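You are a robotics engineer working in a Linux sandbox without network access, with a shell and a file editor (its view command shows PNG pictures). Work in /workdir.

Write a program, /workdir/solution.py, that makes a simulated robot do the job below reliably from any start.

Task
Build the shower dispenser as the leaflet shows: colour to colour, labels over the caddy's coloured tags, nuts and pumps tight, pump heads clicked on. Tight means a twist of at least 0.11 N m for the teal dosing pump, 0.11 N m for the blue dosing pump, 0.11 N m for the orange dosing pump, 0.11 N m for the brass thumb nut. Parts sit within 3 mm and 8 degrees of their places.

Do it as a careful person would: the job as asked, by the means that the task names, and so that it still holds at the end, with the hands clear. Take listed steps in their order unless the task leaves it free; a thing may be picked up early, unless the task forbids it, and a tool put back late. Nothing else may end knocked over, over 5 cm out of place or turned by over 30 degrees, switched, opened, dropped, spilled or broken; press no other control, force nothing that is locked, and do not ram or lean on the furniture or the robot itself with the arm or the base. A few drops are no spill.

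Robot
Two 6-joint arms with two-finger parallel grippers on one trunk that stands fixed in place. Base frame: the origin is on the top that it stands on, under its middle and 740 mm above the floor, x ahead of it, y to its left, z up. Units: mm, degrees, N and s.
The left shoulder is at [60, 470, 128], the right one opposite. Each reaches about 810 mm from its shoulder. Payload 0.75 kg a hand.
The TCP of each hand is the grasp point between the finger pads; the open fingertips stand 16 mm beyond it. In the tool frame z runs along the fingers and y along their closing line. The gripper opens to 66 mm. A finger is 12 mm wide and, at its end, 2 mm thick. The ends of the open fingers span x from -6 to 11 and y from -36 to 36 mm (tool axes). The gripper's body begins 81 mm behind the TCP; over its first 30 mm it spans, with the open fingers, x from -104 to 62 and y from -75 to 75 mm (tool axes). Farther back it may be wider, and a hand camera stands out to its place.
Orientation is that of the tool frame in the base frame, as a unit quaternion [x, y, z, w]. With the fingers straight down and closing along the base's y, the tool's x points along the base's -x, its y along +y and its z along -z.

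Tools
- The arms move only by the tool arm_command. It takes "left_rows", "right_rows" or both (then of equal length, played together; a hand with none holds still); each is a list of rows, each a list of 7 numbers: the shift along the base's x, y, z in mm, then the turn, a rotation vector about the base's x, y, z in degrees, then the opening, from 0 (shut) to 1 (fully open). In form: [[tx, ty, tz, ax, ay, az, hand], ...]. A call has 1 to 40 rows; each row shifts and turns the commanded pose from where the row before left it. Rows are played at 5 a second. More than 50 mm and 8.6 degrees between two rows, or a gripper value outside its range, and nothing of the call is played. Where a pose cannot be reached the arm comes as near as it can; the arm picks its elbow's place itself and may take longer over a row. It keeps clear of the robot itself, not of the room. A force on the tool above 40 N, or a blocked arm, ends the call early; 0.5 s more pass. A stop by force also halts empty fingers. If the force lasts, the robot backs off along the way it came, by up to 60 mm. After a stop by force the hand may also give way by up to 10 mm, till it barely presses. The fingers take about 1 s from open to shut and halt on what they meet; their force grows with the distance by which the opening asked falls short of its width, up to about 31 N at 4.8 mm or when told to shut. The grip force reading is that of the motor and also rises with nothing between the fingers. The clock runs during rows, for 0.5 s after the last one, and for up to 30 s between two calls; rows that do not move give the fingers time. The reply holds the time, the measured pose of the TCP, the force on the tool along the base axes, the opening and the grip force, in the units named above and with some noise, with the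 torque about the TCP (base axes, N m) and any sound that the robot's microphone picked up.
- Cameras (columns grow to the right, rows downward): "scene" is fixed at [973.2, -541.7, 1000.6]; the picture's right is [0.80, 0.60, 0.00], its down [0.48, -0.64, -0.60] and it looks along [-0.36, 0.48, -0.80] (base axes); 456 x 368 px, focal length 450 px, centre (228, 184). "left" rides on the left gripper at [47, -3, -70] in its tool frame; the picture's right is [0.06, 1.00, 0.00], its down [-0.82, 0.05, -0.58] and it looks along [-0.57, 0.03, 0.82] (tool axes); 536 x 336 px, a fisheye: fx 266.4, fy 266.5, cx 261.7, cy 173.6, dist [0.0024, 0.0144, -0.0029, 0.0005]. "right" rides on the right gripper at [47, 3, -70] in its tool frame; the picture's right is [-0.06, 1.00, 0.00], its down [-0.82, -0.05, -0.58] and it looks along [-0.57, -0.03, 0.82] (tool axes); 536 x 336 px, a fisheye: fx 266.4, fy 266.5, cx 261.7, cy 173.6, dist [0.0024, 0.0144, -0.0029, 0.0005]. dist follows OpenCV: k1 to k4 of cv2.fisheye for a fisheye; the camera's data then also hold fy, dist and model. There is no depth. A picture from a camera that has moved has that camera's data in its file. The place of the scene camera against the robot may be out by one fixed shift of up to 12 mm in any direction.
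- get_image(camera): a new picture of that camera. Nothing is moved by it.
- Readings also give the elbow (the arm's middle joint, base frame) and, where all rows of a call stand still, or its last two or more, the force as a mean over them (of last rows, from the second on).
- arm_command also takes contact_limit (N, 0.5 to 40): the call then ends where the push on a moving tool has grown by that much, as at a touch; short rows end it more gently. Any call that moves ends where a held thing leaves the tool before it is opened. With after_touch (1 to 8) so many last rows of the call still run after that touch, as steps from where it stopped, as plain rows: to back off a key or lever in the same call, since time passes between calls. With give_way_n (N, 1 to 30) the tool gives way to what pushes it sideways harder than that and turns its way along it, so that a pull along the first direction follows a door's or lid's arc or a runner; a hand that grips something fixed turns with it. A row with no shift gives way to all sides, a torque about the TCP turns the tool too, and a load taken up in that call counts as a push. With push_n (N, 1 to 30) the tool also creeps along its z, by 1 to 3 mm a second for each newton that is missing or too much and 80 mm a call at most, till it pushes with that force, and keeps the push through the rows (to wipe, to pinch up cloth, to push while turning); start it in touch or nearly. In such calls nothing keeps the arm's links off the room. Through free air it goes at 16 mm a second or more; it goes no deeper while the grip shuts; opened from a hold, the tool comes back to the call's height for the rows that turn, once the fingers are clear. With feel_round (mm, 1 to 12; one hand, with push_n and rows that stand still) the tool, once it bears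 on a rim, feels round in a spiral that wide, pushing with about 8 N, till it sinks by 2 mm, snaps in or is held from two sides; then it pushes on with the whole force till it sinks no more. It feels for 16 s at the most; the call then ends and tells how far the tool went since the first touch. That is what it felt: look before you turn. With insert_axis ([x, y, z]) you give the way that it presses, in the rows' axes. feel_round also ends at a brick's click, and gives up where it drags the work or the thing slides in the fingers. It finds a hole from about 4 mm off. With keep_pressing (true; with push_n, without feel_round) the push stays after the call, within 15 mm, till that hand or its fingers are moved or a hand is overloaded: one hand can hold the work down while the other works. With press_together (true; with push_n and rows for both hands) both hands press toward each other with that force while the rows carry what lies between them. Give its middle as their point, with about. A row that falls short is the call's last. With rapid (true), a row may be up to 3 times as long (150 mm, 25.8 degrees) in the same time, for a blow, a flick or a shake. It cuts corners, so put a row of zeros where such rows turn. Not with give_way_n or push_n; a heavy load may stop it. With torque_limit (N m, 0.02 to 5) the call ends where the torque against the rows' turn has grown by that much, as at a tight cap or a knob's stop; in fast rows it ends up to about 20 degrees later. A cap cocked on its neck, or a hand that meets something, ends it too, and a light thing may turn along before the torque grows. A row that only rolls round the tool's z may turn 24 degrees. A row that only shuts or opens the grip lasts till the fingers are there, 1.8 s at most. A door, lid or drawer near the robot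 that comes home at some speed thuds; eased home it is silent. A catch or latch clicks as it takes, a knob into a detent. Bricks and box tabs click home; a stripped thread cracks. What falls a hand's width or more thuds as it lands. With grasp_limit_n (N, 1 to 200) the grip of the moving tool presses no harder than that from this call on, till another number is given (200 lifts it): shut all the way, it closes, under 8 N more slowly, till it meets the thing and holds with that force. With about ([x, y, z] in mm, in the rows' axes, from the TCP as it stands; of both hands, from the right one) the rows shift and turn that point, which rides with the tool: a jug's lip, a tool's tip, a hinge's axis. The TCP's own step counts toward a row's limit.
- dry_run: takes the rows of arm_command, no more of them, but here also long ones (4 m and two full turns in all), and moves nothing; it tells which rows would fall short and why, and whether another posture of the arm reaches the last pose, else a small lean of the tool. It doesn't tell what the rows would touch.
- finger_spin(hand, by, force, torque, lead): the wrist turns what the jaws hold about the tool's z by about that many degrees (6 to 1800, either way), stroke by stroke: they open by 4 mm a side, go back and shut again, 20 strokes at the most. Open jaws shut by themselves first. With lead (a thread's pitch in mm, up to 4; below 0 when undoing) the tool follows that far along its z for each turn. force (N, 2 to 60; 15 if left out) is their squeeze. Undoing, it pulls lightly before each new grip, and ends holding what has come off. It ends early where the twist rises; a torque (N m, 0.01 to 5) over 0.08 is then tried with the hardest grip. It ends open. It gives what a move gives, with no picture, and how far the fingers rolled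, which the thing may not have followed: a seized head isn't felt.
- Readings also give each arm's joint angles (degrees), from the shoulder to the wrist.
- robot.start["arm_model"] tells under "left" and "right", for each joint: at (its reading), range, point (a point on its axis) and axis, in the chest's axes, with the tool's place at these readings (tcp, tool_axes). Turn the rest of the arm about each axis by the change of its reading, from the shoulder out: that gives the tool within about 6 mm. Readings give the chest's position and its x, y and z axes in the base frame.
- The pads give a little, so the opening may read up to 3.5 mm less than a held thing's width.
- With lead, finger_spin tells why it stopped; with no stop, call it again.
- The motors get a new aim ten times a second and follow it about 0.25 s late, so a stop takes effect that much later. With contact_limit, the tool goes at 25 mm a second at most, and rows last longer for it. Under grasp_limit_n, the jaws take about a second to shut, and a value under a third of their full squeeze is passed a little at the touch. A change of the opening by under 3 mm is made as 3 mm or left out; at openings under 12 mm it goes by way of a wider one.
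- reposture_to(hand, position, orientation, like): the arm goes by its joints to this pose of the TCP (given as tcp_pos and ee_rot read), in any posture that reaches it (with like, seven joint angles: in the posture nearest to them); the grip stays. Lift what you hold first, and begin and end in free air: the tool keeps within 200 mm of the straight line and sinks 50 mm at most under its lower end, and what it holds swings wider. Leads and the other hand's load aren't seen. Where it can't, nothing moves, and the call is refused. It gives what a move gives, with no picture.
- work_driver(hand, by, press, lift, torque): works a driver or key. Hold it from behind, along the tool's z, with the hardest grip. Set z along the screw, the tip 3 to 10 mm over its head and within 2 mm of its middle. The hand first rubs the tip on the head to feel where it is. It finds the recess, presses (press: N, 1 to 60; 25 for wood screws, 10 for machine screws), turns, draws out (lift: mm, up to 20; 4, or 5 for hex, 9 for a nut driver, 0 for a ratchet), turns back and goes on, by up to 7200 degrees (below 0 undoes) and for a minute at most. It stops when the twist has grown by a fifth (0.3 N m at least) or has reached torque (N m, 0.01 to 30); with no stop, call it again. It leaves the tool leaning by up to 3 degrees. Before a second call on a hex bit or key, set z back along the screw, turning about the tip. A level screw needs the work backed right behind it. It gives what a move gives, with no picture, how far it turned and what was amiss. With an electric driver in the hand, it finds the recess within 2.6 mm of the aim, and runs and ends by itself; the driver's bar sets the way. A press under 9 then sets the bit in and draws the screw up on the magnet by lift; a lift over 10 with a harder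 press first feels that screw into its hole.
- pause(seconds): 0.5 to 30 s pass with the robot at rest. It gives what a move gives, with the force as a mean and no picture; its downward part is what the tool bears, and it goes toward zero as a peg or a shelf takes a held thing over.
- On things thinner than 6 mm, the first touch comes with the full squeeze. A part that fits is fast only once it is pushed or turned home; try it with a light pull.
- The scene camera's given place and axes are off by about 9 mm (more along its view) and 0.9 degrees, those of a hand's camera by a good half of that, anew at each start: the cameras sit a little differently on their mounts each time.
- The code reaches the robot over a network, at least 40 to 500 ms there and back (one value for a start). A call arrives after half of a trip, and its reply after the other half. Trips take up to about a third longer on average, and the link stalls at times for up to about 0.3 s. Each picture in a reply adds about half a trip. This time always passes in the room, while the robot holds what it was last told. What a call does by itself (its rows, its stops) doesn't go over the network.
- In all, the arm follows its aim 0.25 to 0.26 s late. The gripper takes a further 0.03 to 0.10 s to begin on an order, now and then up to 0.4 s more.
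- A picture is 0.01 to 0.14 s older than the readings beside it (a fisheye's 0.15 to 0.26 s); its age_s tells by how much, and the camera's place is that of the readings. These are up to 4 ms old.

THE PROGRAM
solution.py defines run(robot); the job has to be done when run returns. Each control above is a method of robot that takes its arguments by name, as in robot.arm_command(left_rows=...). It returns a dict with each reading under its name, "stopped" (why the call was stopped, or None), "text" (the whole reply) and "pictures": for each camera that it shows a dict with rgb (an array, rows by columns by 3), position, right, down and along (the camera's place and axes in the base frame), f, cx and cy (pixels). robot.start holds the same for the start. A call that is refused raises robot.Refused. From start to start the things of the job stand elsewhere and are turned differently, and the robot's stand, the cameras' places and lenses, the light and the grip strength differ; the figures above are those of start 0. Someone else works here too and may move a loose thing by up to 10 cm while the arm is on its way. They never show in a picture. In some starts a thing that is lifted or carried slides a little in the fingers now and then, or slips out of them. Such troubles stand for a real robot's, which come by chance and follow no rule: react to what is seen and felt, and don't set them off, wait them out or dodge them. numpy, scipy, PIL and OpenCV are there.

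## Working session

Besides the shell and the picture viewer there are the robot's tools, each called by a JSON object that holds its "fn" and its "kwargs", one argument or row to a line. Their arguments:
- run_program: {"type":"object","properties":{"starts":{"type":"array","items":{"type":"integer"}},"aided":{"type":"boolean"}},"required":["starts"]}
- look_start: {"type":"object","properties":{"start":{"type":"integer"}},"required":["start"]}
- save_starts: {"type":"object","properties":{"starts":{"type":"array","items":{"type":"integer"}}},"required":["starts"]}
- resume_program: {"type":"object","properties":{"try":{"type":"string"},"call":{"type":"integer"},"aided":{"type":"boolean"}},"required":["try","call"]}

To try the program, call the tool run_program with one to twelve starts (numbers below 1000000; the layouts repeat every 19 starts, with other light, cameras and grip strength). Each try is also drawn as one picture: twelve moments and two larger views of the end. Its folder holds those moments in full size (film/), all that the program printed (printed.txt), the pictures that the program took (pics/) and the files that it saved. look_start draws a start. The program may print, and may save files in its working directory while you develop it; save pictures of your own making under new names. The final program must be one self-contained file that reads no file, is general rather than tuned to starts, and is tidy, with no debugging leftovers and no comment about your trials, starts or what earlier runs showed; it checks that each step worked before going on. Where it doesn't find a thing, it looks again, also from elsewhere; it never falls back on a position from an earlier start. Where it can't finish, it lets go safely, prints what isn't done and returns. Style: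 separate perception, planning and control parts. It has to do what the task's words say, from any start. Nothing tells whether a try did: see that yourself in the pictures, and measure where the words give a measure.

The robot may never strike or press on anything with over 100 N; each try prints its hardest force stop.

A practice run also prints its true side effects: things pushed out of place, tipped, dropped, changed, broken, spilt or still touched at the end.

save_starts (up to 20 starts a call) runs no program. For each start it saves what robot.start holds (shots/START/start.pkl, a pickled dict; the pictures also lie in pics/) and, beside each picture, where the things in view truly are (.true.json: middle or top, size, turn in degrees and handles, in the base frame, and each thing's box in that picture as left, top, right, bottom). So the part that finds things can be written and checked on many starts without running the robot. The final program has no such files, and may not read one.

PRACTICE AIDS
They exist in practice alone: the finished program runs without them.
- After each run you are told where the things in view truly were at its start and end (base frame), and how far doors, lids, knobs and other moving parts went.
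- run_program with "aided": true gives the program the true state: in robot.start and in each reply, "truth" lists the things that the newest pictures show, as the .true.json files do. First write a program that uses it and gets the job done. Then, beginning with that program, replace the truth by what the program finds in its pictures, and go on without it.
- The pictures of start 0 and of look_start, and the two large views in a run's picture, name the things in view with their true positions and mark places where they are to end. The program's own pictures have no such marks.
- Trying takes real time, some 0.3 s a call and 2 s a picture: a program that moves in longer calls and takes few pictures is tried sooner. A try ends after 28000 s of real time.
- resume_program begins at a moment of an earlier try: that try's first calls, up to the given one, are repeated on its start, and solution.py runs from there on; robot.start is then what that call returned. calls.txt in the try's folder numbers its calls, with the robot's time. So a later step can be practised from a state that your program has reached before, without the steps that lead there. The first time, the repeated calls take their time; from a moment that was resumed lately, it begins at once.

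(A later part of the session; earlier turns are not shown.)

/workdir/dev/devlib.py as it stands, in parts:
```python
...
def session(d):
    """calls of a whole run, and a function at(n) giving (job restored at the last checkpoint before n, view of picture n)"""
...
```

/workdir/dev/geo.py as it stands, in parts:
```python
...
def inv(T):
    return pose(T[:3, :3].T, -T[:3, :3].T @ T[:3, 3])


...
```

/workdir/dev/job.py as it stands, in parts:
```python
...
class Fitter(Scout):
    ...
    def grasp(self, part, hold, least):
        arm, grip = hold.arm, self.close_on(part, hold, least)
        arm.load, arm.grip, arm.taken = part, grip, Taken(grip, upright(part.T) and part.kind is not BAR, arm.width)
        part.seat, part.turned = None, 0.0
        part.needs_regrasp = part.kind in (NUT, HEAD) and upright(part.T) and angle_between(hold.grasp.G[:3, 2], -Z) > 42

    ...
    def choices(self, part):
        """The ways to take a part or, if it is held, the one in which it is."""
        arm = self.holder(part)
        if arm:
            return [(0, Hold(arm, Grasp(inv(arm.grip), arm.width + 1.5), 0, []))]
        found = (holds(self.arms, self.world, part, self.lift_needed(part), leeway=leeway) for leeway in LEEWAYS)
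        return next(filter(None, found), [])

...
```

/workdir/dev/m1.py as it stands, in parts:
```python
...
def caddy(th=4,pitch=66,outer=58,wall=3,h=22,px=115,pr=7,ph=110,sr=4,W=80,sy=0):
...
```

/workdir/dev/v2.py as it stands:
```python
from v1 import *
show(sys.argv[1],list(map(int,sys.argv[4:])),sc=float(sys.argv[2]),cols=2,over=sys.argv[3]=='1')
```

```bash
cd /workdir/dev; cat eyes.py
```

```text
from calib import *
# ======================================================================================
# Perception: finding things
# ======================================================================================

CELL = 4.0
TABLE = np.stack(np.meshgrid(np.arange(200, 800, CELL), np.arange(-720, 720, CELL), indexing="ij"), -1)


def in_the_way(view, others, point, radius):
    """Those of the placed shapes that may hide something within radius of the point, in the camera's frame."""
    back = inv(view.camera)
    ray, near = apply(back, point), []
    for shape, T in others + view.carried:
        middle = apply(back @ T, shape.middle)
        if length(middle - ray * np.clip(middle @ ray / (ray @ ray), 0, 1)) < shape.radius + radius:
            near.append((shape, back @ T))
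    return near


def in_plain_sight(view, points, others):
    seen = view.sees(view.pixels_of(points))
    local = apply(inv(view.camera), points)
    for shape, T in in_the_way(view, others, points.mean(0), np.ptp(points, axis=0).max()):
        seen &= ~shape.hides(inv(T)[:3, 3], apply(inv(T), local))
    return seen


def best_views(views, point, radius, others, count):
    """The views that show most of what lies round a point, and show it largest."""
    points = point + radius * np.array([(0, 0, 0), X, -X, Y, -Y, 0.5 * Z])
    worth = [in_plain_sight(v, points, others).mean() ** 2 * v.focal[0] / (length(v.camera[:3, 3] - point) + 150)
             for v in views]
    return [views[k] for k in np.argsort(worth)[::-1][:count] if worth[k] > 0]


def search(views, shape, poses, shifts, step, others):
    """The best of the poses, each moved by each shift, with its agreement with the pictures (up to 1)."""
    total, count = np.zeros((2, len(poses), len(shifts)))
    for view in views:
        back = inv(view.camera)
        hiding = in_the_way(view, others, apply(poses[0], shape.middle), shape.radius)
        for k, T in enumerate(poses):
            t, c = match_shifts(view, shape, back @ T, shifts @ back[:3, :3].T, step, hiding)
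            total[k] += t
            count[k] += c
    scores = total / (count + 0.25)
    k, j = np.unravel_index(scores.argmax(), scores.shape)
    return shifted(poses[k], shifts[j]), scores[k, j]


def level_shifts(reach, step):
    return np.array([(a, b, 0) for a in grid(reach, step) for b in grid(reach, step)])


def turn_step(shape, step):
    return math.degrees(1.5 * step / shape.radius)


def turned(T, yaw, pivot):
    """A pose turned about the upright through a point of its own."""
    return pose(rz(yaw) @ T[:3, :3], apply(T, pivot)) @ pose(p=-pivot)


def narrow(views, shape, T, reach, turn, others):
    """Searches round a pose on the level, in ever finer steps."""
    step = max(reach / 6, 1.5)
    while True:
        poses = [turned(T, yaw, shape.middle) for yaw in grid(turn, turn_step(shape, step))]
        T, score = search(views, shape, poses, level_shifts(reach, step), step, others)
        if step <= 2.5:
            return T, score
        reach, turn, step = 1.2 * step, min(turn, turn_step(shape, step)), step / 2.5


def sightings(views, shape, T, sigma, slack, others, good=0.45):
    """Fits the shape, which is within slack of the pose T, to each picture that shows enough of it."""
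    found = []
    for view in views:
        middle = apply(T, shape.middle)
        spread = np.clip(slack * view.focal[0] / length(view.camera[:3, 3] - middle), 1.5, 7)
        seen = sight(view, shape, inv(view.camera) @ T, sigma, spread, in_the_way(view, others, middle, shape.radius))
        if seen and seen.quality > good and seen.count >= 20:
            found.append(seen)
    return found


def rest_sigma(kind, T):
    """How far a resting thing's pose may be from a guess, as a twist in its own frame."""
    if not upright(T) or kind is BAR:
        return np.r_[np.abs(T[:3, :3].T) @ (5, 5, 2), (3, 1, 3) if kind is BAR else (6, 6, 1)]
    return np.array([5, 5, 0.7, 0.3, 0.3, 6 if kind.period else 0.1])


def open_table(view, others, height):
    """Where over the table, at that height, none of the placed shapes stands in the camera's way."""
    mask, eye = np.ones(TABLE.shape[:2], np.uint8), view.camera[:3, 3]
    for corners in (apply(T, outline) for shape, T in others for outline in shape.outlines):
        if corners[:, 2].max() > height + 10:
            rays = np.c_[corners[:, :2], corners[:, 2].clip(height, eye[2] - 20)] - eye
            shadow = eye[:2] + rays[:, :2] * (height - eye[2]) / rays[:, 2:]
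            cells = np.round((shadow - TABLE[0, 0]) / CELL).astype(np.int32)
            cv2.fillConvexPoly(mask, cv2.convexHull(cells[:, ::-1].copy()), 0)
    return mask


def spots(views, thing, others):
    """Places on the table that stand out in a part's colour, the most striking first."""
    points = np.dstack([TABLE, np.full(TABLE.shape[:2], thing.kind.rests[0].height + 2.0)]).astype(np.float32)
    size, total, count = thing.kind.bulk / 6, 0.0, 0.0
    for view in views:
        local = apply(inv(view.camera), points).astype(np.float32)
        pixels = view.project(local)
        seen = view.sees(pixels).astype(np.float32)
        level = seen * sample(cv2.GaussianBlur(view.painted(thing.paint), (0, 0), 1), pixels)
        near, wide = (cv2.GaussianBlur(level, (0, 0), s) / (cv2.GaussianBlur(seen, (0, 0), s) + 0.01)
                      for s in (size, 4 * size))
        weight = seen * np.minimum(view.focal[0] / np.linalg.norm(local, axis=2), 1) ** 2
        weight *= open_table(view, others, points[0, 0, 2])
        total, count = total + weight * np.sqrt(np.maximum(near - wide, 0)), count + weight
    score = cv2.GaussianBlur((total / (count + 0.1)).astype(np.float32), (0, 0), 1)
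    peaks = np.argwhere((score == cv2.dilate(score, np.ones((9, 9)))) & (score > 0.15))
    return [points[i, j].astype(float) for i, j in sorted(peaks, key=lambda p: -score[tuple(p)])]


def allot(fits):
    """Of some (proof, pose, sightings, thing) fits, those that agree best with the pictures if each thing has one
    place, and each place one thing."""
    things, places, best = list({fit[3]: None for fit in fits}), [], {}
    for fit in sorted(fits, key=lambda fit: -fit[0]):
        _, T, _, thing = fit
        heart = apply(T, thing.kind.heart)
        places.append((thing.shape, inv(T)))
        place = next(k for k, (shape, back) in enumerate(places) if k == len(places) - 1 or shape.holds(apply(back, heart), 4))
        best.setdefault((things.index(thing), place), fit)
    proofs = np.zeros((len(things), len(places)))
    for cell, fit in best.items():
        proofs[cell] = fit[0] ** 2
    return [best[cell] for cell in zip(*linear_sum_assignment(proofs, maximize=True)) if cell in best]


def face_picture(view, T, middle, width, height, others):
    """An upright patch that faces the -y of the pose T, as a view shows it: its colours, where it is in plain sight,
    and the view's pixels to the millimetre across it."""
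    points = apply(T, np.stack(np.meshgrid(grid(width / 2, 1.5), [0], grid(height / 2, 1.5)), -1)[0] + middle)
    ray = view.camera[:3, 3] - apply(T, middle)
    facing = -unit(ray) @ T[:3, 1]
    seen = np.zeros(points.shape[:2], bool)
    if facing > 0.15:
        seen = in_plain_sight(view, points.reshape(-1, 3), others).reshape(seen.shape)
    return sample(view.rgb, view.pixels_of(points)), seen, facing * view.focal[0] / length(ray)


def print_evidence(colours, seen, resolution):
    """How strongly a face's picture shows print (above 0) or a plain surface (below 0)."""
    mask = cv2.erode(seen.astype(np.uint8), np.ones((5, 5), np.uint8)).astype(np.float32)
    if mask.mean() < 0.4:
        return 0.0
    fine, coarse = (cv2.GaussianBlur(np.log(colours + 12) * mask[..., None], (0, 0), s)
                    / (cv2.GaussianBlur(mask, (0, 0), s)[..., None] + 1e-6) for s in (1, 4))
    detail = np.percentile(np.abs(fine - coarse)[mask > 0].max(1), 70)
    return float(np.clip(3 * math.log(detail / 0.055 + 1e-6), -2, 2)) * min(1.0, resolution / 0.3)


class Eyes:
    """Takes pictures, keeps the models of arms and cameras true, and tells the world where things are."""

    def __init__(self, robot, world, arms):
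        self.robot, self.world, self.arms = robot, world, arms
        self.scene = SceneModel()
        self.groups = []

    def view(self, picture, arm=None):
        view = View(picture)
        view.model = arm.model if arm else self.scene
        if arm:
            view.joints = (arm.q + joints_near(arm.side, view.given @ inv(arm.model.given_mount), arm.q)) / 2
            view.weight, view.opening = weight_torques(arm.side, view.joints), arm.width
        else:
            view.doubt = (2.0, 0.1)
        self.place(view)
        return view

    def take(self, arm=None):
        time.sleep(0.2)
        name = arm.side if arm else "scene"
        return self.view(self.robot.get_image(camera=name)["pictures"][name], arm)

    def place(self, view):
        """Sets a view's camera by its model, and blanks out the hand's own fingers."""
        view.camera = view.model.camera(view)
        if view.model is not self.scene:
            view.fingers = finger_shape(round(view.opening, 1))
            view.blank(apply(inv(view.model.mount()), np.array(view.fingers.outlines)))

    def recalibrate(self, views):
        poses = calibrate([arm.model for arm in self.arms] + [self.scene], self.groups)
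        self.groups = [(T, sigma, seen) for T, (_, sigma, seen) in zip(poses, self.groups)]
        for view in views:
            self.place(view)
        return poses

    def learn_fingers(self, views):
        """Finds where each hand's camera sits against its fingers."""
        shifts = np.array(list(itertools.product(grid(12, 2), grid(12, 2), grid(15, 3))))
        for arm in self.arms:
            found, guess = [], inv(arm.model.mount())
            for view in (v.unblanked() for v in views if v.model is arm.model and len(found) < 4):
                scores = match_shifts(view, view.fingers, guess, shifts @ guess[:3, :3].T, 2)[0]
                start = guess @ pose(p=shifts[scores.argmax()])
                seen = sight(view, view.fingers, guess, (8, 8, 12, 0.5, 0.5, 0.8), 5, start=start)
                found += [seen] if seen and seen.quality > 0.7 else []
            self.groups.append((None, np.ones(6), found))
        self.recalibrate(views)

    def learn_arms(self, views):
        """Calibrates arms and cameras on pictures of the caddy, which stands on the table; tells whether enough of them served."""
        caddy, found = self.world.caddy, {}
        self.groups.append(None)
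        for reach, view in itertools.product((45, 8), views):
            if best_views([view], caddy.heart(), 60, [], 1):
                T, _ = narrow([view], caddy.shape, caddy.T, reach, reach / 4.5, [])
                seen = sightings([view], caddy.shape, T, (8, 8, 12, 4, 4, 4), 8 if reach > 10 else 3, [], 0.55)
                if seen and seen[0].count > 80:
                    found[id(view)] = seen[0]
                    self.groups[-1] = (caddy.T, np.array([30, 30, 0.1, 0.02, 0.02, 5]), list(found.values()))
                    caddy.T = levelled(self.recalibrate(views)[-1])
        if not found:
            self.groups.pop()
        note("arms", [sum(s.view.model is arm.model and s.misfit < 6 for s in found.values()) for arm in self.arms])  #D
        return all(sum(s.view.model is arm.model and s.misfit < 6 for s in found.values()) >= 2 for arm in self.arms)

    def learn_from_parts(self, views):
        """Carries the calibration on over the table, with the things that were found there."""
        found = [t for t in self.world.things(self.world.caddy, self.world.leaflet) if t.seen]
        self.groups += [(t.T, rest_sigma(t.kind, t.T) * (3, 3, 1, 1, 1, 1) if upright(t.T) else rest_sigma(t.kind, t.T), t.seen)
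                        for t in found]
        for thing, T in zip([self.world.caddy] + found, self.recalibrate(views)[-len(found) - 1:]):
            thing.T = T

    def fit(self, thing, T, views, slack=3.0):
        """Fits a loose thing near the pose T: its pose, the sightings, and how well the pictures bear it out."""
        others, sigma = self.world.placed(thing), rest_sigma(thing.kind, T)
        views = best_views(views, apply(T, thing.kind.heart), thing.kind.bulk, others, 5)
        guess, seen = T, []
        for width in (slack, 1.0):
            seen = sightings(views, thing.shape, T, sigma, width, others)
            T = fuse(guess, sigma, seen)
        proof = search(views[:3], thing.shape, [T], np.zeros((1, 3)), 1.5, others)[1] if seen else 0.0
        return T, seen, proof

    def leads(self, thing, views, seeds, reach):
        """The best fit of a loose thing round each promising seed, in any way that it can lie."""
        kind, others = thing.kind, self.world.placed(thing)
        step, rough, fits = min(reach / 2.6, 0.25 * kind.bulk + 2.5, 14), [], []
        for seed in seeds:
            heart = apply(self.world.resting(kind, kind.rests[0], seed, 0), kind.heart)
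            near = best_views(views, heart, max(reach / 2, kind.bulk), others, 3)
            for rest in kind.rests if near else ():
                headings = np.linspace(0, rest.period, 1 + int(rest.period / turn_step(thing.shape, step)), endpoint=False)
                for sector in np.array_split(headings, 1 + kind.bulk // 30):
                    poses = [self.world.resting(kind, rest, seed, heading) for heading in sector]
                    T, score = search(near, thing.shape, poses, level_shifts(reach, step), step, others)
                    rough.append((score * rest.odds, T, near, rest))
        rough.sort(key=lambda lead: -lead[0])
        for _, T, near, rest in (lead for lead in rough[:7] if lead[0] > 0.5 * rough[0][0]):
            T, _ = narrow(near, thing.shape, T, 1.2 * step, turn_step(thing.shape, step), others)
            T, seen, proof = self.fit(thing, T, views)
            fits.append((proof * rest.odds, T, seen))
        return fits

    def find(self, things, views, seeds=None, reach=None):
        """Searches the pictures for loose things, round the seeds or wherever their colours show. Things that are not
        found are left without a pose."""
        fits = []
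        for thing in things:
            thing.T, thing.proof = None, 0.0
        for thing in things:
            starts = seeds
            if seeds is None:
                starts = spots(views, thing, self.world.placed())
                starts = [p for p in starts if not self.world.taken(p, 0.4 * thing.kind.bulk)][:7]
                if self.world.bar.seat is not None:
                    starts += [apply(self.world.bar.T, (x, y, 15)) for x in grid(120, 20) for y in (-9, 9)]
            fits += [(*fit, thing) for fit in self.leads(thing, views, starts, reach or 0.9 * thing.kind.bulk)]
        free = [(proof, T, seen, thing) for proof, T, seen, thing in fits if proof > 0.2
                and not (thing.kind in PART_KINDS and self.world.taken(apply(T, thing.kind.heart), 0.4 * thing.kind.bulk))]
        self.fits = free  #D
        for proof, T, seen, thing in allot(free):
            thing.T, thing.seen, thing.proof = T, seen, proof

    def read_tags(self, views):
        """Turns the caddy's frame so that the tags are on its -y, and notes each colour's socket, if they show."""
        world, options = self.world, []
        for T in (world.caddy.T, world.caddy.T @ pose(rz(180))):
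            levels = []
            for x in SOCKETS:
                faces = [face_picture(view, T, TAG + x * X, 34, 8, world.placed(world.caddy)) for view in views]
                colours = np.concatenate([colours[seen] for colours, seen, _ in faces])
                weights = np.concatenate([np.full(seen.sum(), resolution ** 2) for _, seen, resolution in faces])
                levels.append({c: paintness(c, colours) @ weights / (weights.sum() + 5) for c in COLOURS})
            options += [([level[c] for level, c in zip(levels, order)], T, order) for order in itertools.permutations(COLOURS)]
        options.sort(key=lambda option: -sum(option[0]))
        levels, T, order = options[0]
        if min(levels) > 0.12 and sum(levels) - sum(options[1][0]) > 0.3:
            world.caddy.T, world.socket = T, dict(zip(order, SOCKETS))

    def label_evidence(self, bottle, T, views):
        others = self.world.placed(bottle)
        return sum(print_evidence(*face_picture(view, T, LABEL, 26, 72, others)) for view in views)

    def read_label(self, bottle, views):
        """Turns a bottle's frame so that its label is on its -y. Returns the poses of the faces that are in doubt."""
        faces = [bottle.T @ pose(rz(90 * k)) for k in range(4)]
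        evidence = np.array([self.label_evidence(bottle, T, views) for T in faces])
        order = np.argsort(-evidence)
        bottle.T = faces[order[0]]
        doubtful = [faces[k] for k in order if evidence[k] > evidence[order[0]] - 1.6]
        return doubtful if len(doubtful) > 1 else []

    def refit(self, thing, shape, guess, sigma, views, reach, turn):
        """The pose of a shape that has moved by no more than reach and turn from a guess, and its proof."""
        with_it = self.world.fitted() if thing is self.world.caddy else []
        others = self.world.placed(thing, *with_it, *[arm.load for arm in self.arms])
        T, _ = narrow(views, shape, guess, reach, turn, others)
        guess = guess if reach < 10 else T
        for slack in (2.5, 1.0):
            seen = sightings(views, shape, T, sigma, slack, others)
            T = fuse(guess, sigma, seen)
        self.proof = search(views, shape, [T], np.zeros((1, 3)), 1.5, others)[1] if seen else 0.0  #D
        return T, search(views, shape, [T], np.zeros((1, 3)), 1.5, others)[1] if seen else 0.0

    def check(self, thing, views, least=0.25, doubt=6.0):
        """Whether a loose thing is still where it was thought to be, and turned within about doubt of that; its pose
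        is set to what these views show."""
        turn = math.degrees(8 / thing.shape.radius) if thing.kind.period or not upright(thing.T) else 0
        sigma = np.minimum(rest_sigma(thing.kind, thing.T), np.repeat((NEVER, doubt), 3))
        T, proof = self.refit(thing, thing.shape, thing.T, sigma, views, 8, turn)
        if thing.kind is PUMP and not upright(T):
            end_for_end = self.refit(thing, thing.shape, turned(thing.T, 180, PUMP.heart), sigma, views, 8, turn)
            T, proof = end_for_end if end_for_end[1] > max(1.3 * proof, 0.48) else (T, proof)
        if proof > least:
            thing.T = T
        return proof > least

    def check_fitted(self, part, views):
        """Whether a part is still upright near its place on the caddy; its pose is set to what these views show. A head
        is sought only close by, lest its pump's collar be taken for it."""
        reach, shift = (1.5, (1, 1, 0.3)) if part.kind is HEAD else (8, (3, 3, 1.5))
        T, proof = self.refit(part, part.shape, part.T, (*shift, 0.3, 0.3, 4 if part.kind.period else 0.1), views, reach, 0)
        if proof > 0.25:
            part.T = pose(rz(azimuth(T[:, 0])), T[:3, 3])
        return proof > 0.25

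    def check_caddy(self, views, reaches=(8,)):
        """Follows the caddy, with all that is fitted to it, in case it has been shifted; tells whether it shows."""
        world, whole = self.world, self.world.assembly()
        fits = [self.refit(world.caddy, whole, levelled(world.caddy.T), (6, 6, 1.2, 0.2, 0.2, 3), views, reach, reach / 3)
                for reach in reaches]
        T, proof = max(fits, key=lambda fit: fit[1])
        self.proof = proof  #D
        if proof > 0.22:
            world.put_caddy(T)
        return proof > 0.22

    def anchor(self, views):
        """Sets each view's camera by the caddy in its picture, so that parts can be measured against the caddy."""
        world, whole = self.world, self.world.assembly()
        for view in views:
            for seen in sightings([view], whole, world.caddy.T, (2, 2, 2, 0.4, 0.4, 0.4), 2.5,
                                  world.placed(world.caddy, *world.fitted())):
                view.camera = world.caddy.T @ inv(seen.fitted)

    def measure(self, part, views):
        """The pose of a part that was put on the caddy about as part.T, but may be higher, lower or askew; None if
        it is not there."""
        others, fits = self.world.placed(part), []
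        shifts = np.array(list(itertools.product(grid(4.5, 1.5), grid(4.5, 1.5), np.arange(-7.5, 22, 1.5))))
        leans = [ry(4), ry(-4)] if part.kind is BAR else [rot(11 * rz(heading) @ X) for heading in range(0, 360, 45)]
        for turns, odds in (([rz(yaw) for yaw in ((0, -12, 12) if part.kind is HEAD else (0,))], 1.0), (leans, 0.85)):
            T = guess = search(views, part.shape, [part.T @ pose(R) for R in turns], shifts, 1.5, others)[0]
            sigma = (3, 3, 3, 4, 4, 8 if part.kind.period else 0.1)
            for slack in (2.5, 1.0):
                seen = sightings(views, part.shape, T, sigma, slack, others)
                T = fuse(guess, sigma, seen)
            fits += [(odds * search(views, part.shape, [T], np.zeros((1, 3)), 1.5, others)[1], T)] if seen else []
        proof, T = max(fits + [(0.22, None)], key=lambda fit: fit[0])
        self.proof = proof  #D
        return T

    def check_load(self, arm, view, trust=1.0):
        """Whether the hand's camera sees its load. arm.grip is set to how the load lies in the fingers, unless the old
        one, with that much trust, fits as well. A tilt hardly shows, so a part that stood upright is taken to have
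        kept its attitude unless it has plainly slid."""
        part, tool, bare = arm.load, inv(arm.model.mount()), view.unblanked()
        fingers, pads = [(view.fingers, tool)], pose(p=(PAD_MIDDLE, 0, 5))

        def scores(T, shifts):
            total, count = match_shifts(bare, part.shape, T, shifts, 1.5, fingers)
            return total / (count + 0.1)

        def fitted(grip, reach, swing, pitch):
            sigma = spread_about(inv(grip) @ pads, (4, 0.5, 4, 0.25, pitch, 1.5 if pitch > 1 else 0.25))
            sigma += np.diag([0, 0, 0, 0, 0, 1.5 ** 2])
            shifts = np.array([(a, 0, b) for a in grid(reach, 1.5) for b in grid(reach, 1.5)]) @ tool[:3, :3].T
            poses = [tool @ pads @ pose(ry(a)) @ inv(pads) @ grip for a in grid(swing, turn_step(part.shape, 2))]
            rough = np.array([scores(T, shifts) for T in poses])
            k, j = np.unravel_index(rough.argmax(), rough.shape)
            start = shifted(poses[k], shifts[j])
            seen = sight(bare, part.shape, start if reach > 10 else tool @ grip, sigma, 5, fingers, start)
            if seen is None:
                return 0.0, None
            return scores(seen.fitted, np.zeros((1, 3)))[0] * min(1.0, seen.quality / 0.6), inv(tool) @ seen.fitted

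        proof, grip = fitted(arm.taken.grip, 4.5, *((0, 0.25) if arm.taken.level else (9 if part.kind is BAR else 6, 6)))
        kept = (1.0 if part.kind is BAR else trust) * scores(tool @ arm.grip, np.zeros((1, 3)))[0]
        self.proof = (proof, kept)  #D
        if max(proof, kept) < 0.5:
            slid, elsewhere = fitted(arm.taken.grip, 15, 36, 6)
            self.proof += (slid,)  #D
            if 0.68 * slid > max(proof, kept, 0.18):
                proof, grip, arm.taken = slid, elsewhere, arm.taken._replace(grip=elsewhere, level=False)
                note("SLID", self.proof)  #D
        if proof > max(kept, 0.18):
            arm.grip = grip
            arm.taken = arm.taken._replace(grip=grip) if part.kind is BAR else arm.taken
        part.T = arm.tool() @ arm.grip
        view.carried = [(part.shape, part.T)]
        return max(proof, kept) > 0.18
```

```bash
cd /workdir/dev; cat grasp.py; grep -n "PUMP" things.py
```

```text
from plan import *
# ======================================================================================
# Planning: grasps and places
# ======================================================================================

STAND_OFF, SET_DOWN_RISE = 55.0, 25.0

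# The tool's pose in the part's frame, and the part's width there.
Grasp = collections.namedtuple("Grasp", "G width")
# Who takes a part and how, the opening to come with, and the shifts that draw it clear.
Hold = collections.namedtuple("Hold", "arm grasp opening way_out")


def backed(T, distance):
    return T @ pose(p=-distance * Z)


def grasps(kind, T, floor):
    """(cost, grasp) for the ways in which the fingers can hold a part that lies at T."""
    floor += 0.6 if kind is BAR else 2.5
    for grip in kind.grips:
        tool = T @ grip.G
        tilt, roll = math.degrees(math.acos(np.clip(-tool[2, 2], -1, 1))), math.degrees(math.asin(min(abs(tool[2, 1]), 1)))
        if tilt > 75 or roll > 35:
            continue
        back = 0.0
        for frame, lowest, opening in ((grip.G, grip.lowest, grip.width), (tool, floor, grip.width + 9)):
            fingers = moved(frame, finger_spheres(round(opening)))
            back = max(back, (lowest - (fingers[:, 2] - fingers[:, 3]).min()) / max(-frame[2, 2], 0.05))
        if back <= 11:
            yield grip.cost + (tilt / 20) ** 2 + (roll / 10) ** 2 + (back / 6) ** 3, Grasp(backed(grip.G, back), grip.width)


def access(arm, room, T, width):
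    """The cost of coming to a grasp, or leaving it, along the fingers, and the opening to do it with."""
    def tightness(opening):
        q = arm.model.rough_joints(T)
        if room.arm_gap(arm.side, q, T, opening) < 0.3:
            return NEVER, opening
        gap = min(room.hand_gap(shifted(backed(T, back), 5 * Z), opening) for back in (0, 15, 35, STAND_OFF))
        return (NEVER if gap < 2 else 3 * max(0.0, min(6.5, (opening - width) / 2 - 1) - gap)), opening

    extra = 0.5 * reach_cost(arm, backed(T, STAND_OFF))
    return cheapest([(extra + cost, min(width + margin, FULL_OPENING)) for cost, margin in ((0, 16), (6, 9))], tightness)


def way_out(arm, room, T, grasp, shape):
    """The cost of drawing a grasped part clear of its surroundings till it can go straight up, and the shifts."""
    load = moved(inv(grasp.G), shape_spheres(shape))

    def gap(shift):
        return min(room.hand_gap(shifted(T, shift), grasp.width), room.gap(moved(shifted(T, shift), load)))

    def scraping(way):
        corners, start, gone = [np.zeros(3), *way, way[-1] + 100 * Z], gap(np.zeros(3)), 0.0
        for a, b in zip(corners, corners[1:]):
            count = 1 + int(length(b - a) / 12)
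            for shift in np.linspace(a, b, count + 1)[1:]:
                gone += length(b - a) / count
                if gap(shift) < min(start + 0.15 * gone, 5) - 1:
                    return NEVER, way
        return 0.5 * max(reach_cost(arm, shifted(T, shift)) for shift in way), way

    behind = azimuth(-T[:3, 2]) if T[2, 2] > -0.98 else azimuth(SHOULDER[arm.side] - T[:3, 3])
    ways = [(0, [22 * Z])] + [(4 + far / 15 + abs(turn) / 30 + 20 / up, [up * Z, up * Z + far * rz(behind + turn) @ X])
                              for far in (35, 70, 110) for turn in (0, -40, 40, -90, 90) for up in (22, 8)]
    return cheapest(ways, scraping)


def best_target(arm, world, part, grasp, targets, rise):
    """The cost of the best of some target poses for a part that is held like this and let down from that
    height, and that pose."""
    room, eye = Room(world.placed(part)), grasp.G @ arm.model.mount()
    ahead = apply(inv(eye), -rise * Z)
    blind = 40 * bool(upright(targets[0]) and abs(ahead[1]) > 0.62 * ahead[2])
    blind += max(0.0, 42 - np.abs(eye[:2, 3]).max()) / 3 if part.kind is BOTTLE else 0

    def crowding(T):
        tool = T @ grasp.G
        cost = access(arm, room, tool, grasp.width)[0]
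        if cost < NEVER:
            gap = min(room.hand_gap(shifted(tool, up * Z), grasp.width) for up in np.linspace(10, rise, 4))
            cost += NEVER if gap < 3 else 2 * max(0.0, 10 - gap)
        return cost, T

    tools = np.array(targets) @ grasp.G
    return cheapest(zip(blind + reach_cost(arm, tools) + 0.5 * reach_cost(arm, pose(p=rise * Z) @ tools), targets), crowding)


def holds(arms, world, part, lift=None, keep_out=(), count=1000, leeway=0.0):
    """(cost, hold) for the ways to take a part from where it lies, the best first. With lift, it is to go straight
    up by that much."""
    around, with_part = (Room([*placed, *keep_out], leeway=leeway) for placed in (world.placed(part), world.placed()))

    def taking(option):
        arm, grasp = option
        coming, opening = access(arm, with_part, part.T @ grasp.G, grasp.width)
        if lift is None and coming < NEVER:
            leaving, way = way_out(arm, around, part.T @ grasp.G, grasp, part.shape)
        else:
            leaving, way = 0.5 * reach_cost(arm, shifted(part.T @ grasp.G, (lift or 0) * Z)), [(lift or 0) * Z]
        return coming + leaving, Hold(arm, grasp, opening, way)

    return ranked([(cost + reach_cost(arm, part.T @ grasp.G), (arm, grasp))
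                   for cost, grasp in grasps(part.kind, part.T, world.floor(part.heart())) for arm in arms], taking, count)


def plan_transfer(world, part, choices, targets, rise):
    """The best of some holds for taking a part to one of the targets, as (cost, (hold, target))."""
    def placing(hold):
        cost, target = best_target(hold.arm, world, part, hold.grasp, targets, rise)
        return cost, (hold, target)

    return cheapest(choices, placing)


def free_places(world, part, rest, keep_out):
    """Poses in which a part can rest like this on the bare table, well clear of everything."""
    room, spheres = Room(world.placed(part) + keep_out, -NEVER), shape_spheres(part.shape)
    poses = (world.resting(part.kind, rest, (x, y), heading) for x in range(300, 601, 50)
             for y in range(-540, 541, 45) if room.gap(np.array([(x, y, 10, 25.0)])) > 20 for heading in range(0, 360, 30))
    return [T for T in poses if room.gap(moved(T, spheres)) > 20 and apply(T, spheres[:, :3])[:, 0].max() < 650]


def distinct(options, key):
    """Of some (cost, option) pairs, the cheapest for each value of key(option)."""
    return list({key(option): (cost, option) for cost, option in sorted(options, key=lambda pair: -pair[0])}.values())


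def plan_staging(arms, world, part, choices, targets, rise, keep_out):
    """The best way to set a part down on the table, so that it can be taken on from there to one of the targets
    with another grasp, as (cost, (hold, resting pose))."""
    places = np.array(free_places(world, part, part.kind.rests[0], keep_out))

    def attitude(option):
        return option[0].side, option[1].width, *np.round(5 * (places[0] @ option[1].G)[2, :3])

    def placing(option):
        return best_target(option[0], world, part, option[1], targets, rise)[0], option

    def least(options):
        return np.min([np.full(len(places), NEVER)] + [cost + reach_cost(o[0], places @ o[1].G) for cost, o in options], axis=0)

    def both_ways(k):
        room = Room(world.placed(part) + keep_out + [(part.shape, places[k])])
        onward = cheapest([(cost + reach_cost(arm, places[k] @ grasp.G), (arm, room, places[k] @ grasp.G, grasp.width))
                           for cost, (arm, grasp) in seconds], lambda option: access(*option))[0]
        cost, plan = plan_transfer(world, part, firsts, [places[k]], SET_DOWN_RISE) if onward < NEVER else (NEVER, None)
        return cost + onward - bound[k], plan

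    options = [(cost, (arm, grasp)) for cost, grasp in grasps(part.kind, places[0], 0) for arm in arms]
    firsts = distinct(choices, attitude)
    seconds = distinct(ranked(options if part.kind.period else distinct(options, attitude), placing), attitude)
    bound = least(firsts) + least(seconds)
    far = np.linalg.norm(places[:, :2, 3] - part.T[:2, 3], axis=1)
    return cheapest(sorted(zip(bound + far / 60, range(len(places))))[:80], both_ways)


def alike(T, period):
    """The poses that serve as well as T."""
    return [T @ pose(rz(turn)) for turn in range(0, 360, period or 15)]


def screwing_pose(point, heading):
    return pose(rz(heading) @ ry(180), point)


def screwing_cost(arm, point):
    """The cost of holding the tool straight down at a point, and a little over it."""
    heading = azimuth(point - SHOULDER[arm.side])
    return sum(reach_cost(arm, screwing_pose(point + up * Z, heading)) for up in (0, 18))


def footprint_gaps(T, things):
    """How far each thing is from the footprint of the caddy at T."""
    base = Shape(5)
    base.boxes = np.array([[0, 0, 0, 133, 39.5, 400, 0]])
    room = Room([(base, T)])
    return [room.distances(apply(t.T, t.shape.points)).min() for t in things]


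def working_cost(arms, T):
    """The cost of reaching straight down to every screw and, less needful, to the pump heads, with the caddy at T."""
    def cost(x, height):
        return min(screwing_cost(arm, apply(T, (x, 0, height))) for arm in arms)

    return sum(cost(x, NECK_TOP + 8) for x in SOCKETS + STUDS) + sum(min(cost(x, NECK_TOP + 45), 40) / 2 for x in SOCKETS)


def caddy_places(arms, world):
    """(cost, pose, parts in the way) for places of the caddy at which the arms reach straight down to every screw."""
    fixed = [t for t in [world.leaflet] + world.trays if t.T is not None]
    loose = [t for t in world.things(world.caddy, *fixed) if t.seat is None]
    here, yaw, places = world.caddy.T, azimuth(world.caddy.T[:, 0]), []
    parts_side = np.sign(np.mean([t.T[1, 3] for t in world.pumps + world.heads if t.T is not None]))
    square = 90 + 180 * round((yaw - 90) / 180)
    for x, y, turn in itertools.product(range(330, 451, 8), range(-64, 65, 8), (0, -8, 8, -16, 16)):
        T = pose(rz(square + turn), (x, y, 0))
        cost = working_cost(arms, T)
        if cost < NEVER:
            gaps = footprint_gaps(T, fixed)
            cost += sum(NEVER if gap < 8 else max(0, 25 - gap) for gap in gaps)
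        if cost < NEVER:
            way = [stepped(here, s * step_between(here, T)) for s in (0.33, 0.66)]
            on_the_way = np.min([footprint_gaps(P, fixed + loose) for P in way], axis=0)
            blocking = [t for t, passing, near in zip(loose, on_the_way[len(fixed):], footprint_gaps(T, loose))
                        if passing < 12 or near < 30]
            if on_the_way[:len(fixed)].min(initial=NEVER) > 6:
                cost += 12 * len(blocking) - 0.35 * min(parts_side * y, 36) + 0.15 * abs(square + turn - yaw)
                places.append((cost, T, blocking))
    return sorted(places, key=lambda place: place[0])


def hemmed_in(arms, world, place):
    """The loose parts that will be much harder to take once the caddy stands built at that place."""
    def cost(part, keep_out):
        return min([cost for cost, _ in holds(arms, world, part, None, keep_out, 1)], default=NEVER)

    near = [part for part in world.pumps + world.heads + world.nuts
            if part.T is not None and part.seat is None and footprint_gaps(place, [part])[0] < 150]
    return [part for part in near if cost(part, world.built_at(place)) > cost(part, ()) + 20]
173:PUMP = Kind(pump_shape, 9, 15, 0,
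182:PART_KINDS = (BOTTLE, BAR, NUT, PUMP, HEAD)
207:        self.pumps = [Thing(f"{c} pump", PUMP, c) for c in COLOURS]
```

View /tmp/s.png

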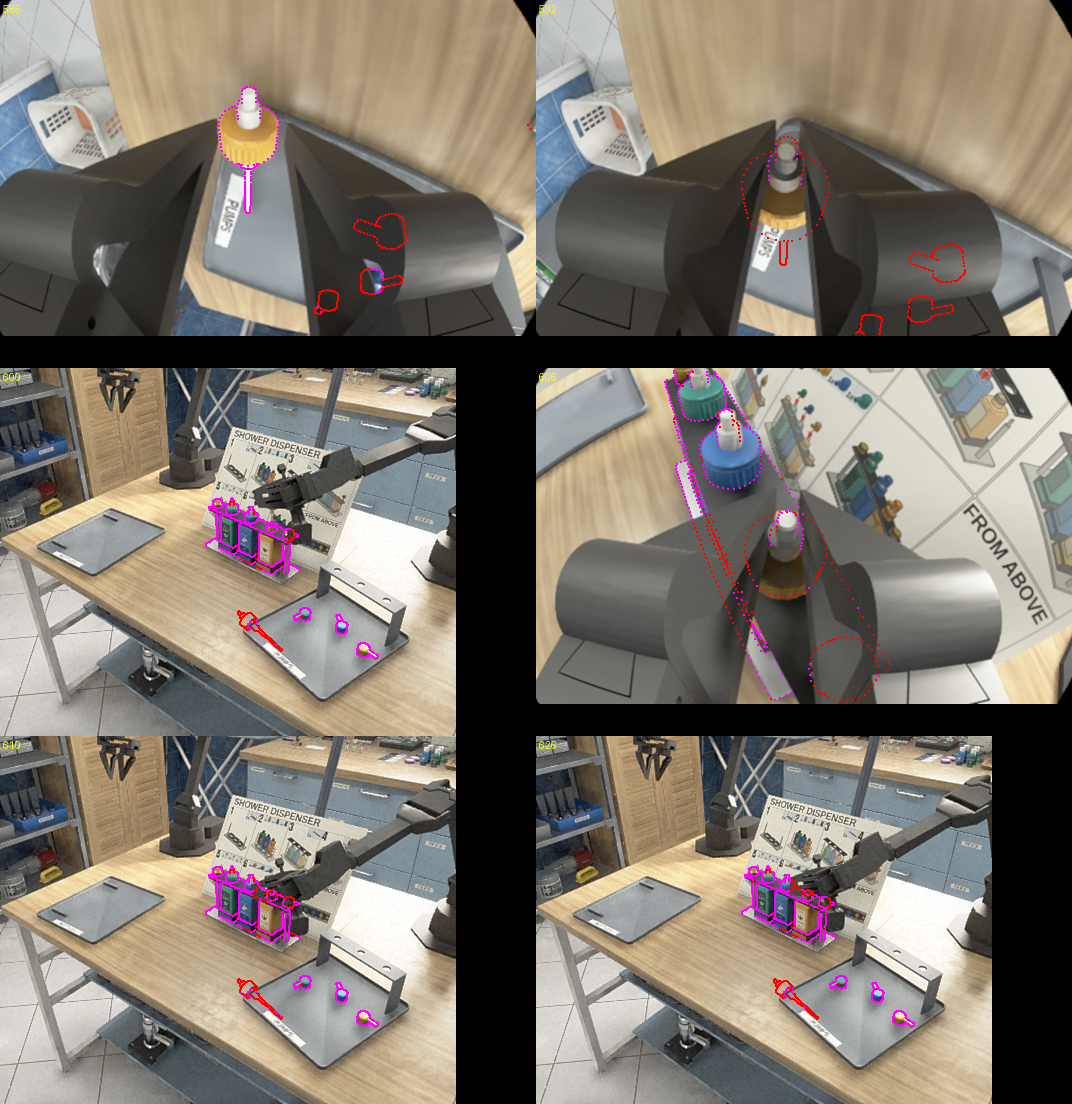

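```bash
cd /workdir/dev; sed -n 60,257p things.py
```

```text
    s.lathe([(16.2, 0), (16.2, 17.2), (14.8, 18.6)], paint)
    s.ring(at_height(circle(12.8)[::-1], 0), -Z, "dark")
    s.lathe([(5.9, 18.6), (5.9, 29.7)], "white", foot=False)
    s.lathe([(3.4, 29.7), (3.4, STEM_TOP)], "white", foot=False)
    s.lathe([(2.15, -20.9), (6.4, -16.6), (6.4, 0)], "white", foot=False, top=False)
    s.lathe([(2.15, -TUBE_LENGTH), (2.15, -20.9)], "white", top=False)
    return s.done()


def head_shape(paint):
    s = Shape(2.5)
    s.lathe([(11.5, 0), (11.5, 16.3), (9.8, 18)], paint)
    s.prism(rectangle(7.3, 22.7, 0, (0, -20.35)), 11.2, 15.7, paint)
    return s.done()


def tray_shape(depth, rack):
    s, width, rim = Shape(10), 237.0, 4.0
    s.prism(rectangle(width, depth, 10), 0, 12.7, "grey", solid=False)
    s.prism(rectangle(width, depth), 0, TRAY_FLOOR, None)
    for sign in (-1, 1):
        s.prism(rectangle(width, rim, 0, (0, sign * (depth - rim) / 2)), 0, 13, None)
        s.prism(rectangle(rim, depth, 0, (sign * (width - rim) / 2, 0)), 0, 13, None)
        if rack:
            s.prism(rectangle(rim, 40, 0, (sign * 98, 95)), 0, 93, None)
    if rack:
        s.prism(rectangle(200, 40, 0, (0, 95)), 93, 97, "grey")
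    return s.done()


def leaflet_shape(_):
    s, width, foot, top = Shape(12), 427.0, np.array([-93.0, 0.0]), np.array([57.0, 266.0])
    board = np.array([(-width / 2, *foot), (width / 2, *foot), (width / 2, *top), (-width / 2, *top)])
    face = unit(np.cross(board[1] - board[0], board[2] - board[1]))
    for a, b, paint in zip(board, np.roll(board, -1, 0), ("grey", "grey", "white", "grey")):
        s.edge(a, b, face, unit(np.cross(b - a, face)), paint, drawn=True)
    for k in range(14):
        (y, z), back = foot + (top - foot) * k / 14, 100.0
        s.prism(rectangle(width, back - y, 0, (0, (back + y) / 2)), z, z + top[1] / 14, None)
    s.solids = s.solids[::3]
    return s.done()


PAD_MIDDLE, FINGERTIP = 2.0, np.array([3.5, 0, 16])
FINGER = np.array([
    # z, then from and to along x, then from and to along y, counted from the pad's face
    (15.4, -1.5, 8.6, 0, 1.6), (-25.6, -15.5, 16.7, 3, 20), (-45, -24, 29, 4, 33), (-81, -36, 29, 8, 50)])


@functools.lru_cache(None)
def finger_shape(opening):
    """The fingers in the tool's frame, with the edges that the hand's own camera sees against the room."""
    s = Shape(3)
    for sign in (-1, 1):
        sections = [(rectangle(x1 - x0, y1 - y0, 0, ((x0 + x1) / 2, sign * (opening + y0 + y1) / 2)), z)
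                    for z, x0, x1, y0, y1 in FINGER[::-1]]
        for pair in zip(sections, sections[1:]):
            s.loft(pair, None)
        for a, b, out in (((9, 2.3, 13.8), (16.3, 19.3, -24), 1), ((7.1, 0, 15.4), (0, 0, 15.4), -1),
                          ((-2.1, 0.15, 13.4), (-17.3, 3.74, -35.6), -1)):
            a, b = ((np.array(p) + Y * opening / 2) * (1, sign, 1) for p in (a, b))
            s.edge(a, b, -Z, out * sign * Y, "dark", drawn=True)
    return s.done()


# ======================================================================================
# The things of the job
# ======================================================================================


# A way to lie: the turn from upright, the height of the heart, the period of the outline's heading, and how likely it is.
Rest = collections.namedtuple("Rest", "turn height period odds")
# A way to take a thing: the tool's pose in its frame, its width there, the lowest place for the fingertips, and a cost.
Grip = collections.namedtuple("Grip", "G width lowest cost")
UPRIGHT, LYING, ALL_ROUND = np.eye(3), ry(-90), range(0, 360, 15)
BESIDE_NOZZLE = [side + off for side in (90, 270) for off in range(-30, 31, 15)]
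UNDER_RACK = range(-60, -34, 5)


def across(height, width, headings, lowest, cost=0, aside=0.0, leans=range(-150, 151, 10)):
    """Grips that close across a thing's axis, with these headings and leans of the tool."""
    return [Grip(pose(rz(heading) @ ry(180 + lean), (0, aside, height)) @ pose(p=-PAD_MIDDLE * X), width,
                 lowest if abs(lean) <= 90 else -NEVER, cost + min(abs(lean) / 25, 3) ** 2)
            for heading in headings for lean in leans]


def by_the_rim(height, width, radius, cost):
    """Grips that close along a thing's axis, with the fingertips that far from it."""
    return [Grip(pose(rz(heading) @ rx(side), height * Z) @ pose(p=-FINGERTIP - radius * Z), width, -NEVER, cost)
            for heading in range(0, 360, 4) for side in (90, -90)]


class Kind:
    """What the things of one sort share. The heart is the middle of the main body and bulk its radius; period is the
    turn about z after which a part serves equally well, 0 for a round one."""

    def __init__(self, build, heart, bulk, period, rests, grips=()):
        self.build, self.heart, self.bulk, self.period = build, heart * Z, bulk, period
        self.rests, self.grips = [Rest(*rest) for rest in rests], grips


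CADDY = Kind(caddy_shape, 20, 40, 180, [(UPRIGHT, 20, 180, 1)],
             [grip._replace(G=shifted(grip.G, x * X), cost=grip.cost + abs(x))
              for x in SOCKETS for grip in across(22, SOCKET_WIDTH, (0, 180), 11)])
LEAFLET = Kind(leaflet_shape, 130, 90, 360, [(UPRIGHT, 130, 360, 1)])
PARTS_TRAY = Kind(lambda _: tray_shape(266, True), 12, 90, 360, [(UPRIGHT, 12, 360, 1)])
BOTTLE_TRAY = Kind(lambda _: tray_shape(278, False), 12, 90, 180, [(UPRIGHT, 12, 180, 1)])
BOTTLE = Kind(bottle_shape, 55, 26, 360, [(UPRIGHT, 55, 90, 1), (LYING, 24, 360, 0.9)],
              across(115, 24, ALL_ROUND, 102.5) + across(84, 48, range(0, 360, 90), 60, 8))
BAR = Kind(bar_shape, 3, 22, 180, [(UPRIGHT, 3, 180, 0.9), (UPRIGHT, 15, 180, 1)],
           across(3, 44, (0, 180), -5) + across(13, 44, (0, 180), 0, 25))
NUT = Kind(nut_shape, 8, 12, 0, [(UPRIGHT, 8, 0, 1), (LYING, 12.8, 180, 0.8)],
           across(10, 25.6, ALL_ROUND, 2.5) + across(13, 25.6, ALL_ROUND, 2.5, 15, leans=UNDER_RACK))
PUMP = Kind(pump_shape, 9, 15, 0,
            [(ry(-88), 16.5, 360, 1)] + [(ry(tilt - 90), z, 360, 0.9) for tilt, z in ((14, 26), (20, 18), (-10, 17))],
            across(9.5, 32.4, ALL_ROUND, -3) + by_the_rim(9.3, 18.6, 8.5, 20) + across(-11.5, 12.8, ALL_ROUND, -NEVER, 16)
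            + across(32, 9, ALL_ROUND, -NEVER, 35) + across(-40, 4.3, ALL_ROUND, -NEVER, 30)
            + across(-72, 4.3, ALL_ROUND, -NEVER, 40))
HEAD = Kind(head_shape, 9, 11, 360,
            [(UPRIGHT, 9, 360, 1), (rx(180), 9, 360, 0.8)] + [(LYING @ rz(roll), 11.5, 360, 0.8) for roll in (-14, 194)],
            across(11.5, 23, BESIDE_NOZZLE, 3) + across(13.5, 43.2, (0, 180), 3, 22, -10.1)
            + across(14, 23, BESIDE_NOZZLE + [48, 132, 228, 312], 3, 15, leans=UNDER_RACK))
PART_KINDS = (BOTTLE, BAR, NUT, PUMP, HEAD)


class Thing:
    """A thing and where it was last seen (T). Once it is fitted: where it sits in the caddy's frame (seat), how it is
    turned there (swivel), how far it has been screwed down (turned), and whether it is tight or has clicked on (fast)."""

    def __init__(self, name, kind, paint=None):
        self.name, self.kind, self.paint, self.shape = name, kind, paint, kind.build(paint)
        self.T = self.seat = None
        self.proof, self.seen = 0.0, []
        self.label_read = self.fast = self.done = self.needs_regrasp = False
        self.swivel, self.turned, self.setbacks = 0.0, 0.0, 0

    def heart(self):
        return apply(self.T, self.kind.heart)


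class World:
    def __init__(self):
        self.caddy, self.leaflet = Thing("caddy", CADDY), Thing("leaflet", LEAFLET)
        self.trays = [Thing("parts tray", PARTS_TRAY), Thing("bottle tray", BOTTLE_TRAY)]
        self.bottles = [Thing(f"{c} bottle", BOTTLE, c) for c in COLOURS]
        self.bar = Thing("locking bar", BAR, "metal")
        self.nuts = [Thing(f"{which} nut", NUT, "brass") for which in ("first", "second")]
        self.pumps = [Thing(f"{c} pump", PUMP, c) for c in COLOURS]
        self.heads = [Thing(f"{c} pump head", HEAD, c) for c in COLOURS]
        self.parts = self.bottles + [self.bar] + self.pumps + self.heads + self.nuts
        self.socket = {}

    def things(self, *without):
        every = [self.caddy, self.leaflet] + self.trays + self.parts
        return [t for t in every if t.T is not None and t not in without]

    def placed(self, *without):
        return [(t.shape, t.T) for t in self.things(*without)]

    def fitted(self):
        return [t for t in self.parts if t.seat is not None]

    def assembly(self):
        """The shape of the caddy with all that is fitted to it."""
        whole = Shape(5)
        whole.add(self.caddy.shape, np.zeros(3))
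        for part in self.fitted():
            whole.add(part.shape, part.seat)
        return whole.done()

    def built_at(self, T):
        """The placed shapes of a caddy that stands at T with the bottles and the bar on it."""
        return [(self.caddy.shape, T), (self.bar.shape, T @ pose(p=BAR_SEAT * Z))] + [
            (bottle.shape, T @ pose(p=(x, 0, SOCKET_FLOOR))) for bottle, x in zip(self.bottles, SOCKETS)]

    def seat(self, part, seat):
        part.seat, part.T = np.array(seat, float), self.caddy.T @ pose(p=seat)

    def put_caddy(self, T):
        self.caddy.T = T
        for part in self.fitted():
            self.seat(part, part.seat)

    def floor(self, point):
        """The height of what lies under a point: the table, a tray, the caddy's base or the fitted bar."""
        surfaces = [(tray, TRAY_FLOOR) for tray in self.trays] + [(self.caddy, SOCKET_FLOOR)]
        surfaces += [(self.bar, BAR_TOP)] * bool(self.bar.seat is not None and point[2] > BAR_TOP)
        return max([0.0] + [height for t, height in surfaces if t.T is not None
                            and np.all(np.abs(apply(inv(t.T), point)[:2]) < t.shape.boxes[0, 3:5])])

    def resting(self, kind, rest, point, heading):
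        """The pose of a thing that lies in this way with its heart over the point."""
        floor = self.floor(np.r_[point, 0][:3]) if kind in PART_KINDS else 0.0
        return pose(rz(heading) @ rest.turn, (point[0], point[1], floor + rest.height)) @ pose(p=-kind.heart)

    def taken(self, point, margin):
        """Whether a point lies in a part that has been found."""
        return any(t.shape.holds(apply(inv(t.T), point), margin) for t in self.parts if t.T is not None)
```

```bash
cd /workdir/dev; cat > t_385.py <<'E'
from devlib import *
C,at=session('033_start385')
for n in range(724,734):
    c=C[n]; print(n,c[0] if isinstance(c,tuple) else list(c)[:5])
j,v=at(725)
w=j.world; p=[t for t in w.pumps if 'orange' in t.name][0]
print(np.round(inv(w.caddy.T)@p.T,2))
print([ (t.name,t.seat is not None) for t in w.parts])
ch=j.choices(p)
for c,h in ch[:3]: print(c,h.grasp.width,h.way_out,np.round(inv(w.caddy.T)@p.T@h.grasp.G,2)[:3,2:].T)
E
python t_385.py; python v2.py 033_start385 1 1 725 731; sed -n 1,70p room.py
```

```text
724 arm_command
725 get_image
726 arm_command
727 arm_command
728 arm_command
729 arm_command
730 arm_command
731 get_image
732 arm_command
733 arm_command
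[[  0.    1.    0.2 109.4]
 [  0.   -0.2   1.   27.1]
 [  1.   -0.   -0.   22.4]
 [  0.    0.    0.    1. ]]
[('teal bottle', True), ('blue bottle', True), ('orange bottle', True), ('locking bar', True), ('teal pump', True), ('blue pump', True), ('orange pump', False), ('teal pump head', False), ('blue pump head', False), ('orange pump head', False), ('first nut', True), ('second nut', True)]
81.4082522315528 4.3 [array([0., 0., 8.]), array([ 7.9, 34.1,  8. ])] [[ -0.4   0.4  -0.8]
 [ 94.7 -47.6  27.2]]
from things import *
# ======================================================================================
# Clearance
# ======================================================================================

BODY = np.array(
    [(x, y, -103, 22) for x in (-23, 23) for y in (-53, -27, 0, 27, 53)]
    + [(x, y, -84, 3) for x in (-42, 0, 42) for y in (-72, -36, 36, 72)]
    + [(47, 0, -76, 18), (42, 0, -105, 22), (0, 0, -145, 45), (0, 0, -200, 48), (-55, 0, -103, 22)]
    + [(-82, y, z, 22) for y in (-6, 6) for z in (-103, -120)] + [(-100, y, -85, 4) for y in (-21, 21)], float)


@functools.lru_cache(None)
def finger_spheres(opening):
    """Small spheres (centre and radius, tool frame) over the surface of the fingers."""
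    spheres = []
    for z in (15.5, 10, 4, -4, -14, -26, -40, -55, -70):
        x0, x1, y0, y1 = (np.interp(-z, -FINGER[:, 0], FINGER[:, k]) for k in (1, 2, 3, 4))
        radius = np.interp(z, (-70, 0, 16), (4, 1, 0.5))
        spheres += [(x, sign * (opening / 2 + y), z, radius) for sign in (-1, 1) for x in np.linspace(x0 - 1, x1 + 1, 3)
                    for y in (y0 + radius, y1)]
    return np.array(spheres)


@functools.lru_cache(None)
def shape_spheres(shape):
    _, first = np.unique(np.round(shape.points / 9), axis=0, return_index=True)
    return np.c_[shape.points[first], np.ones(len(first))]


def moved(T, spheres):
    return np.c_[apply(T, spheres[:, :3]), spheres[:, 3]]


class Room:
    """The table and some placed shapes, to keep clear of, or to brush by no more than the leeway."""

    FAR = 25.0

    def __init__(self, placed, table=0.0, leeway=0.0):
        boxes = np.array([box for shape, _ in placed for box in shape.boxes]).reshape(-1, 7)
        frames = np.array([T for shape, T in placed for _ in shape.boxes]).reshape(-1, 4, 4)
        self.axes = frames[:, :3, :3]
        self.centres = (self.axes @ boxes[:, :3, None])[..., 0] + frames[:, :3, 3]
        self.half, self.corner, self.table, self.leeway = boxes[:, 3:6], boxes[:, 6:], table, leeway

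    def distances(self, points, near=slice(None)):
        """Distance of each point (columns) from each box (rows)."""
        out = np.abs((points - self.centres[near, None]) @ self.axes[near]) - self.half[near, None]
        corner = self.corner[near]
        a, b = out[..., 0] + corner, out[..., 1] + corner
        flat = np.hypot(np.maximum(a, 0), np.maximum(b, 0)) + np.minimum(np.maximum(a, b), 0) - corner
        return np.hypot(np.maximum(flat, 0), np.maximum(out[..., 2], 0)) + np.minimum(np.maximum(flat, out[..., 2]), 0)

    def gap(self, spheres):
        points, radii = spheres[:, :3], spheres[:, 3]
        middle = points.mean(0)
        near = self.distances(middle[None])[:, 0] < (np.linalg.norm(points - middle, axis=1) + radii).max() + self.FAR
        least = min(self.FAR, (points[:, 2] - radii).min() - self.table)
        return self.leeway + (min(least, (self.distances(points, near) - radii).min()) if near.any() else least)

    def hand_gap(self, T, opening):
        return min(self.gap(moved(T, finger_spheres(round(opening)))), self.gap(moved(T, BODY)) - 3)

    def arm_gap(self, side, q, T, opening):
        """Clearance of the hand and the forearm, from the room and from each other."""
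        elbow, wrist = chain(side, q)[2][2:4]
        forearm = np.c_[np.linspace(wrist, elbow, 7), np.full(7, 42.0)]
        block = np.linalg.norm(forearm[1:, :3] - apply(T, (-82, 0, -120)), axis=1).min() - 60
        return min(self.hand_gap(T, opening), self.gap(forearm), block)
```

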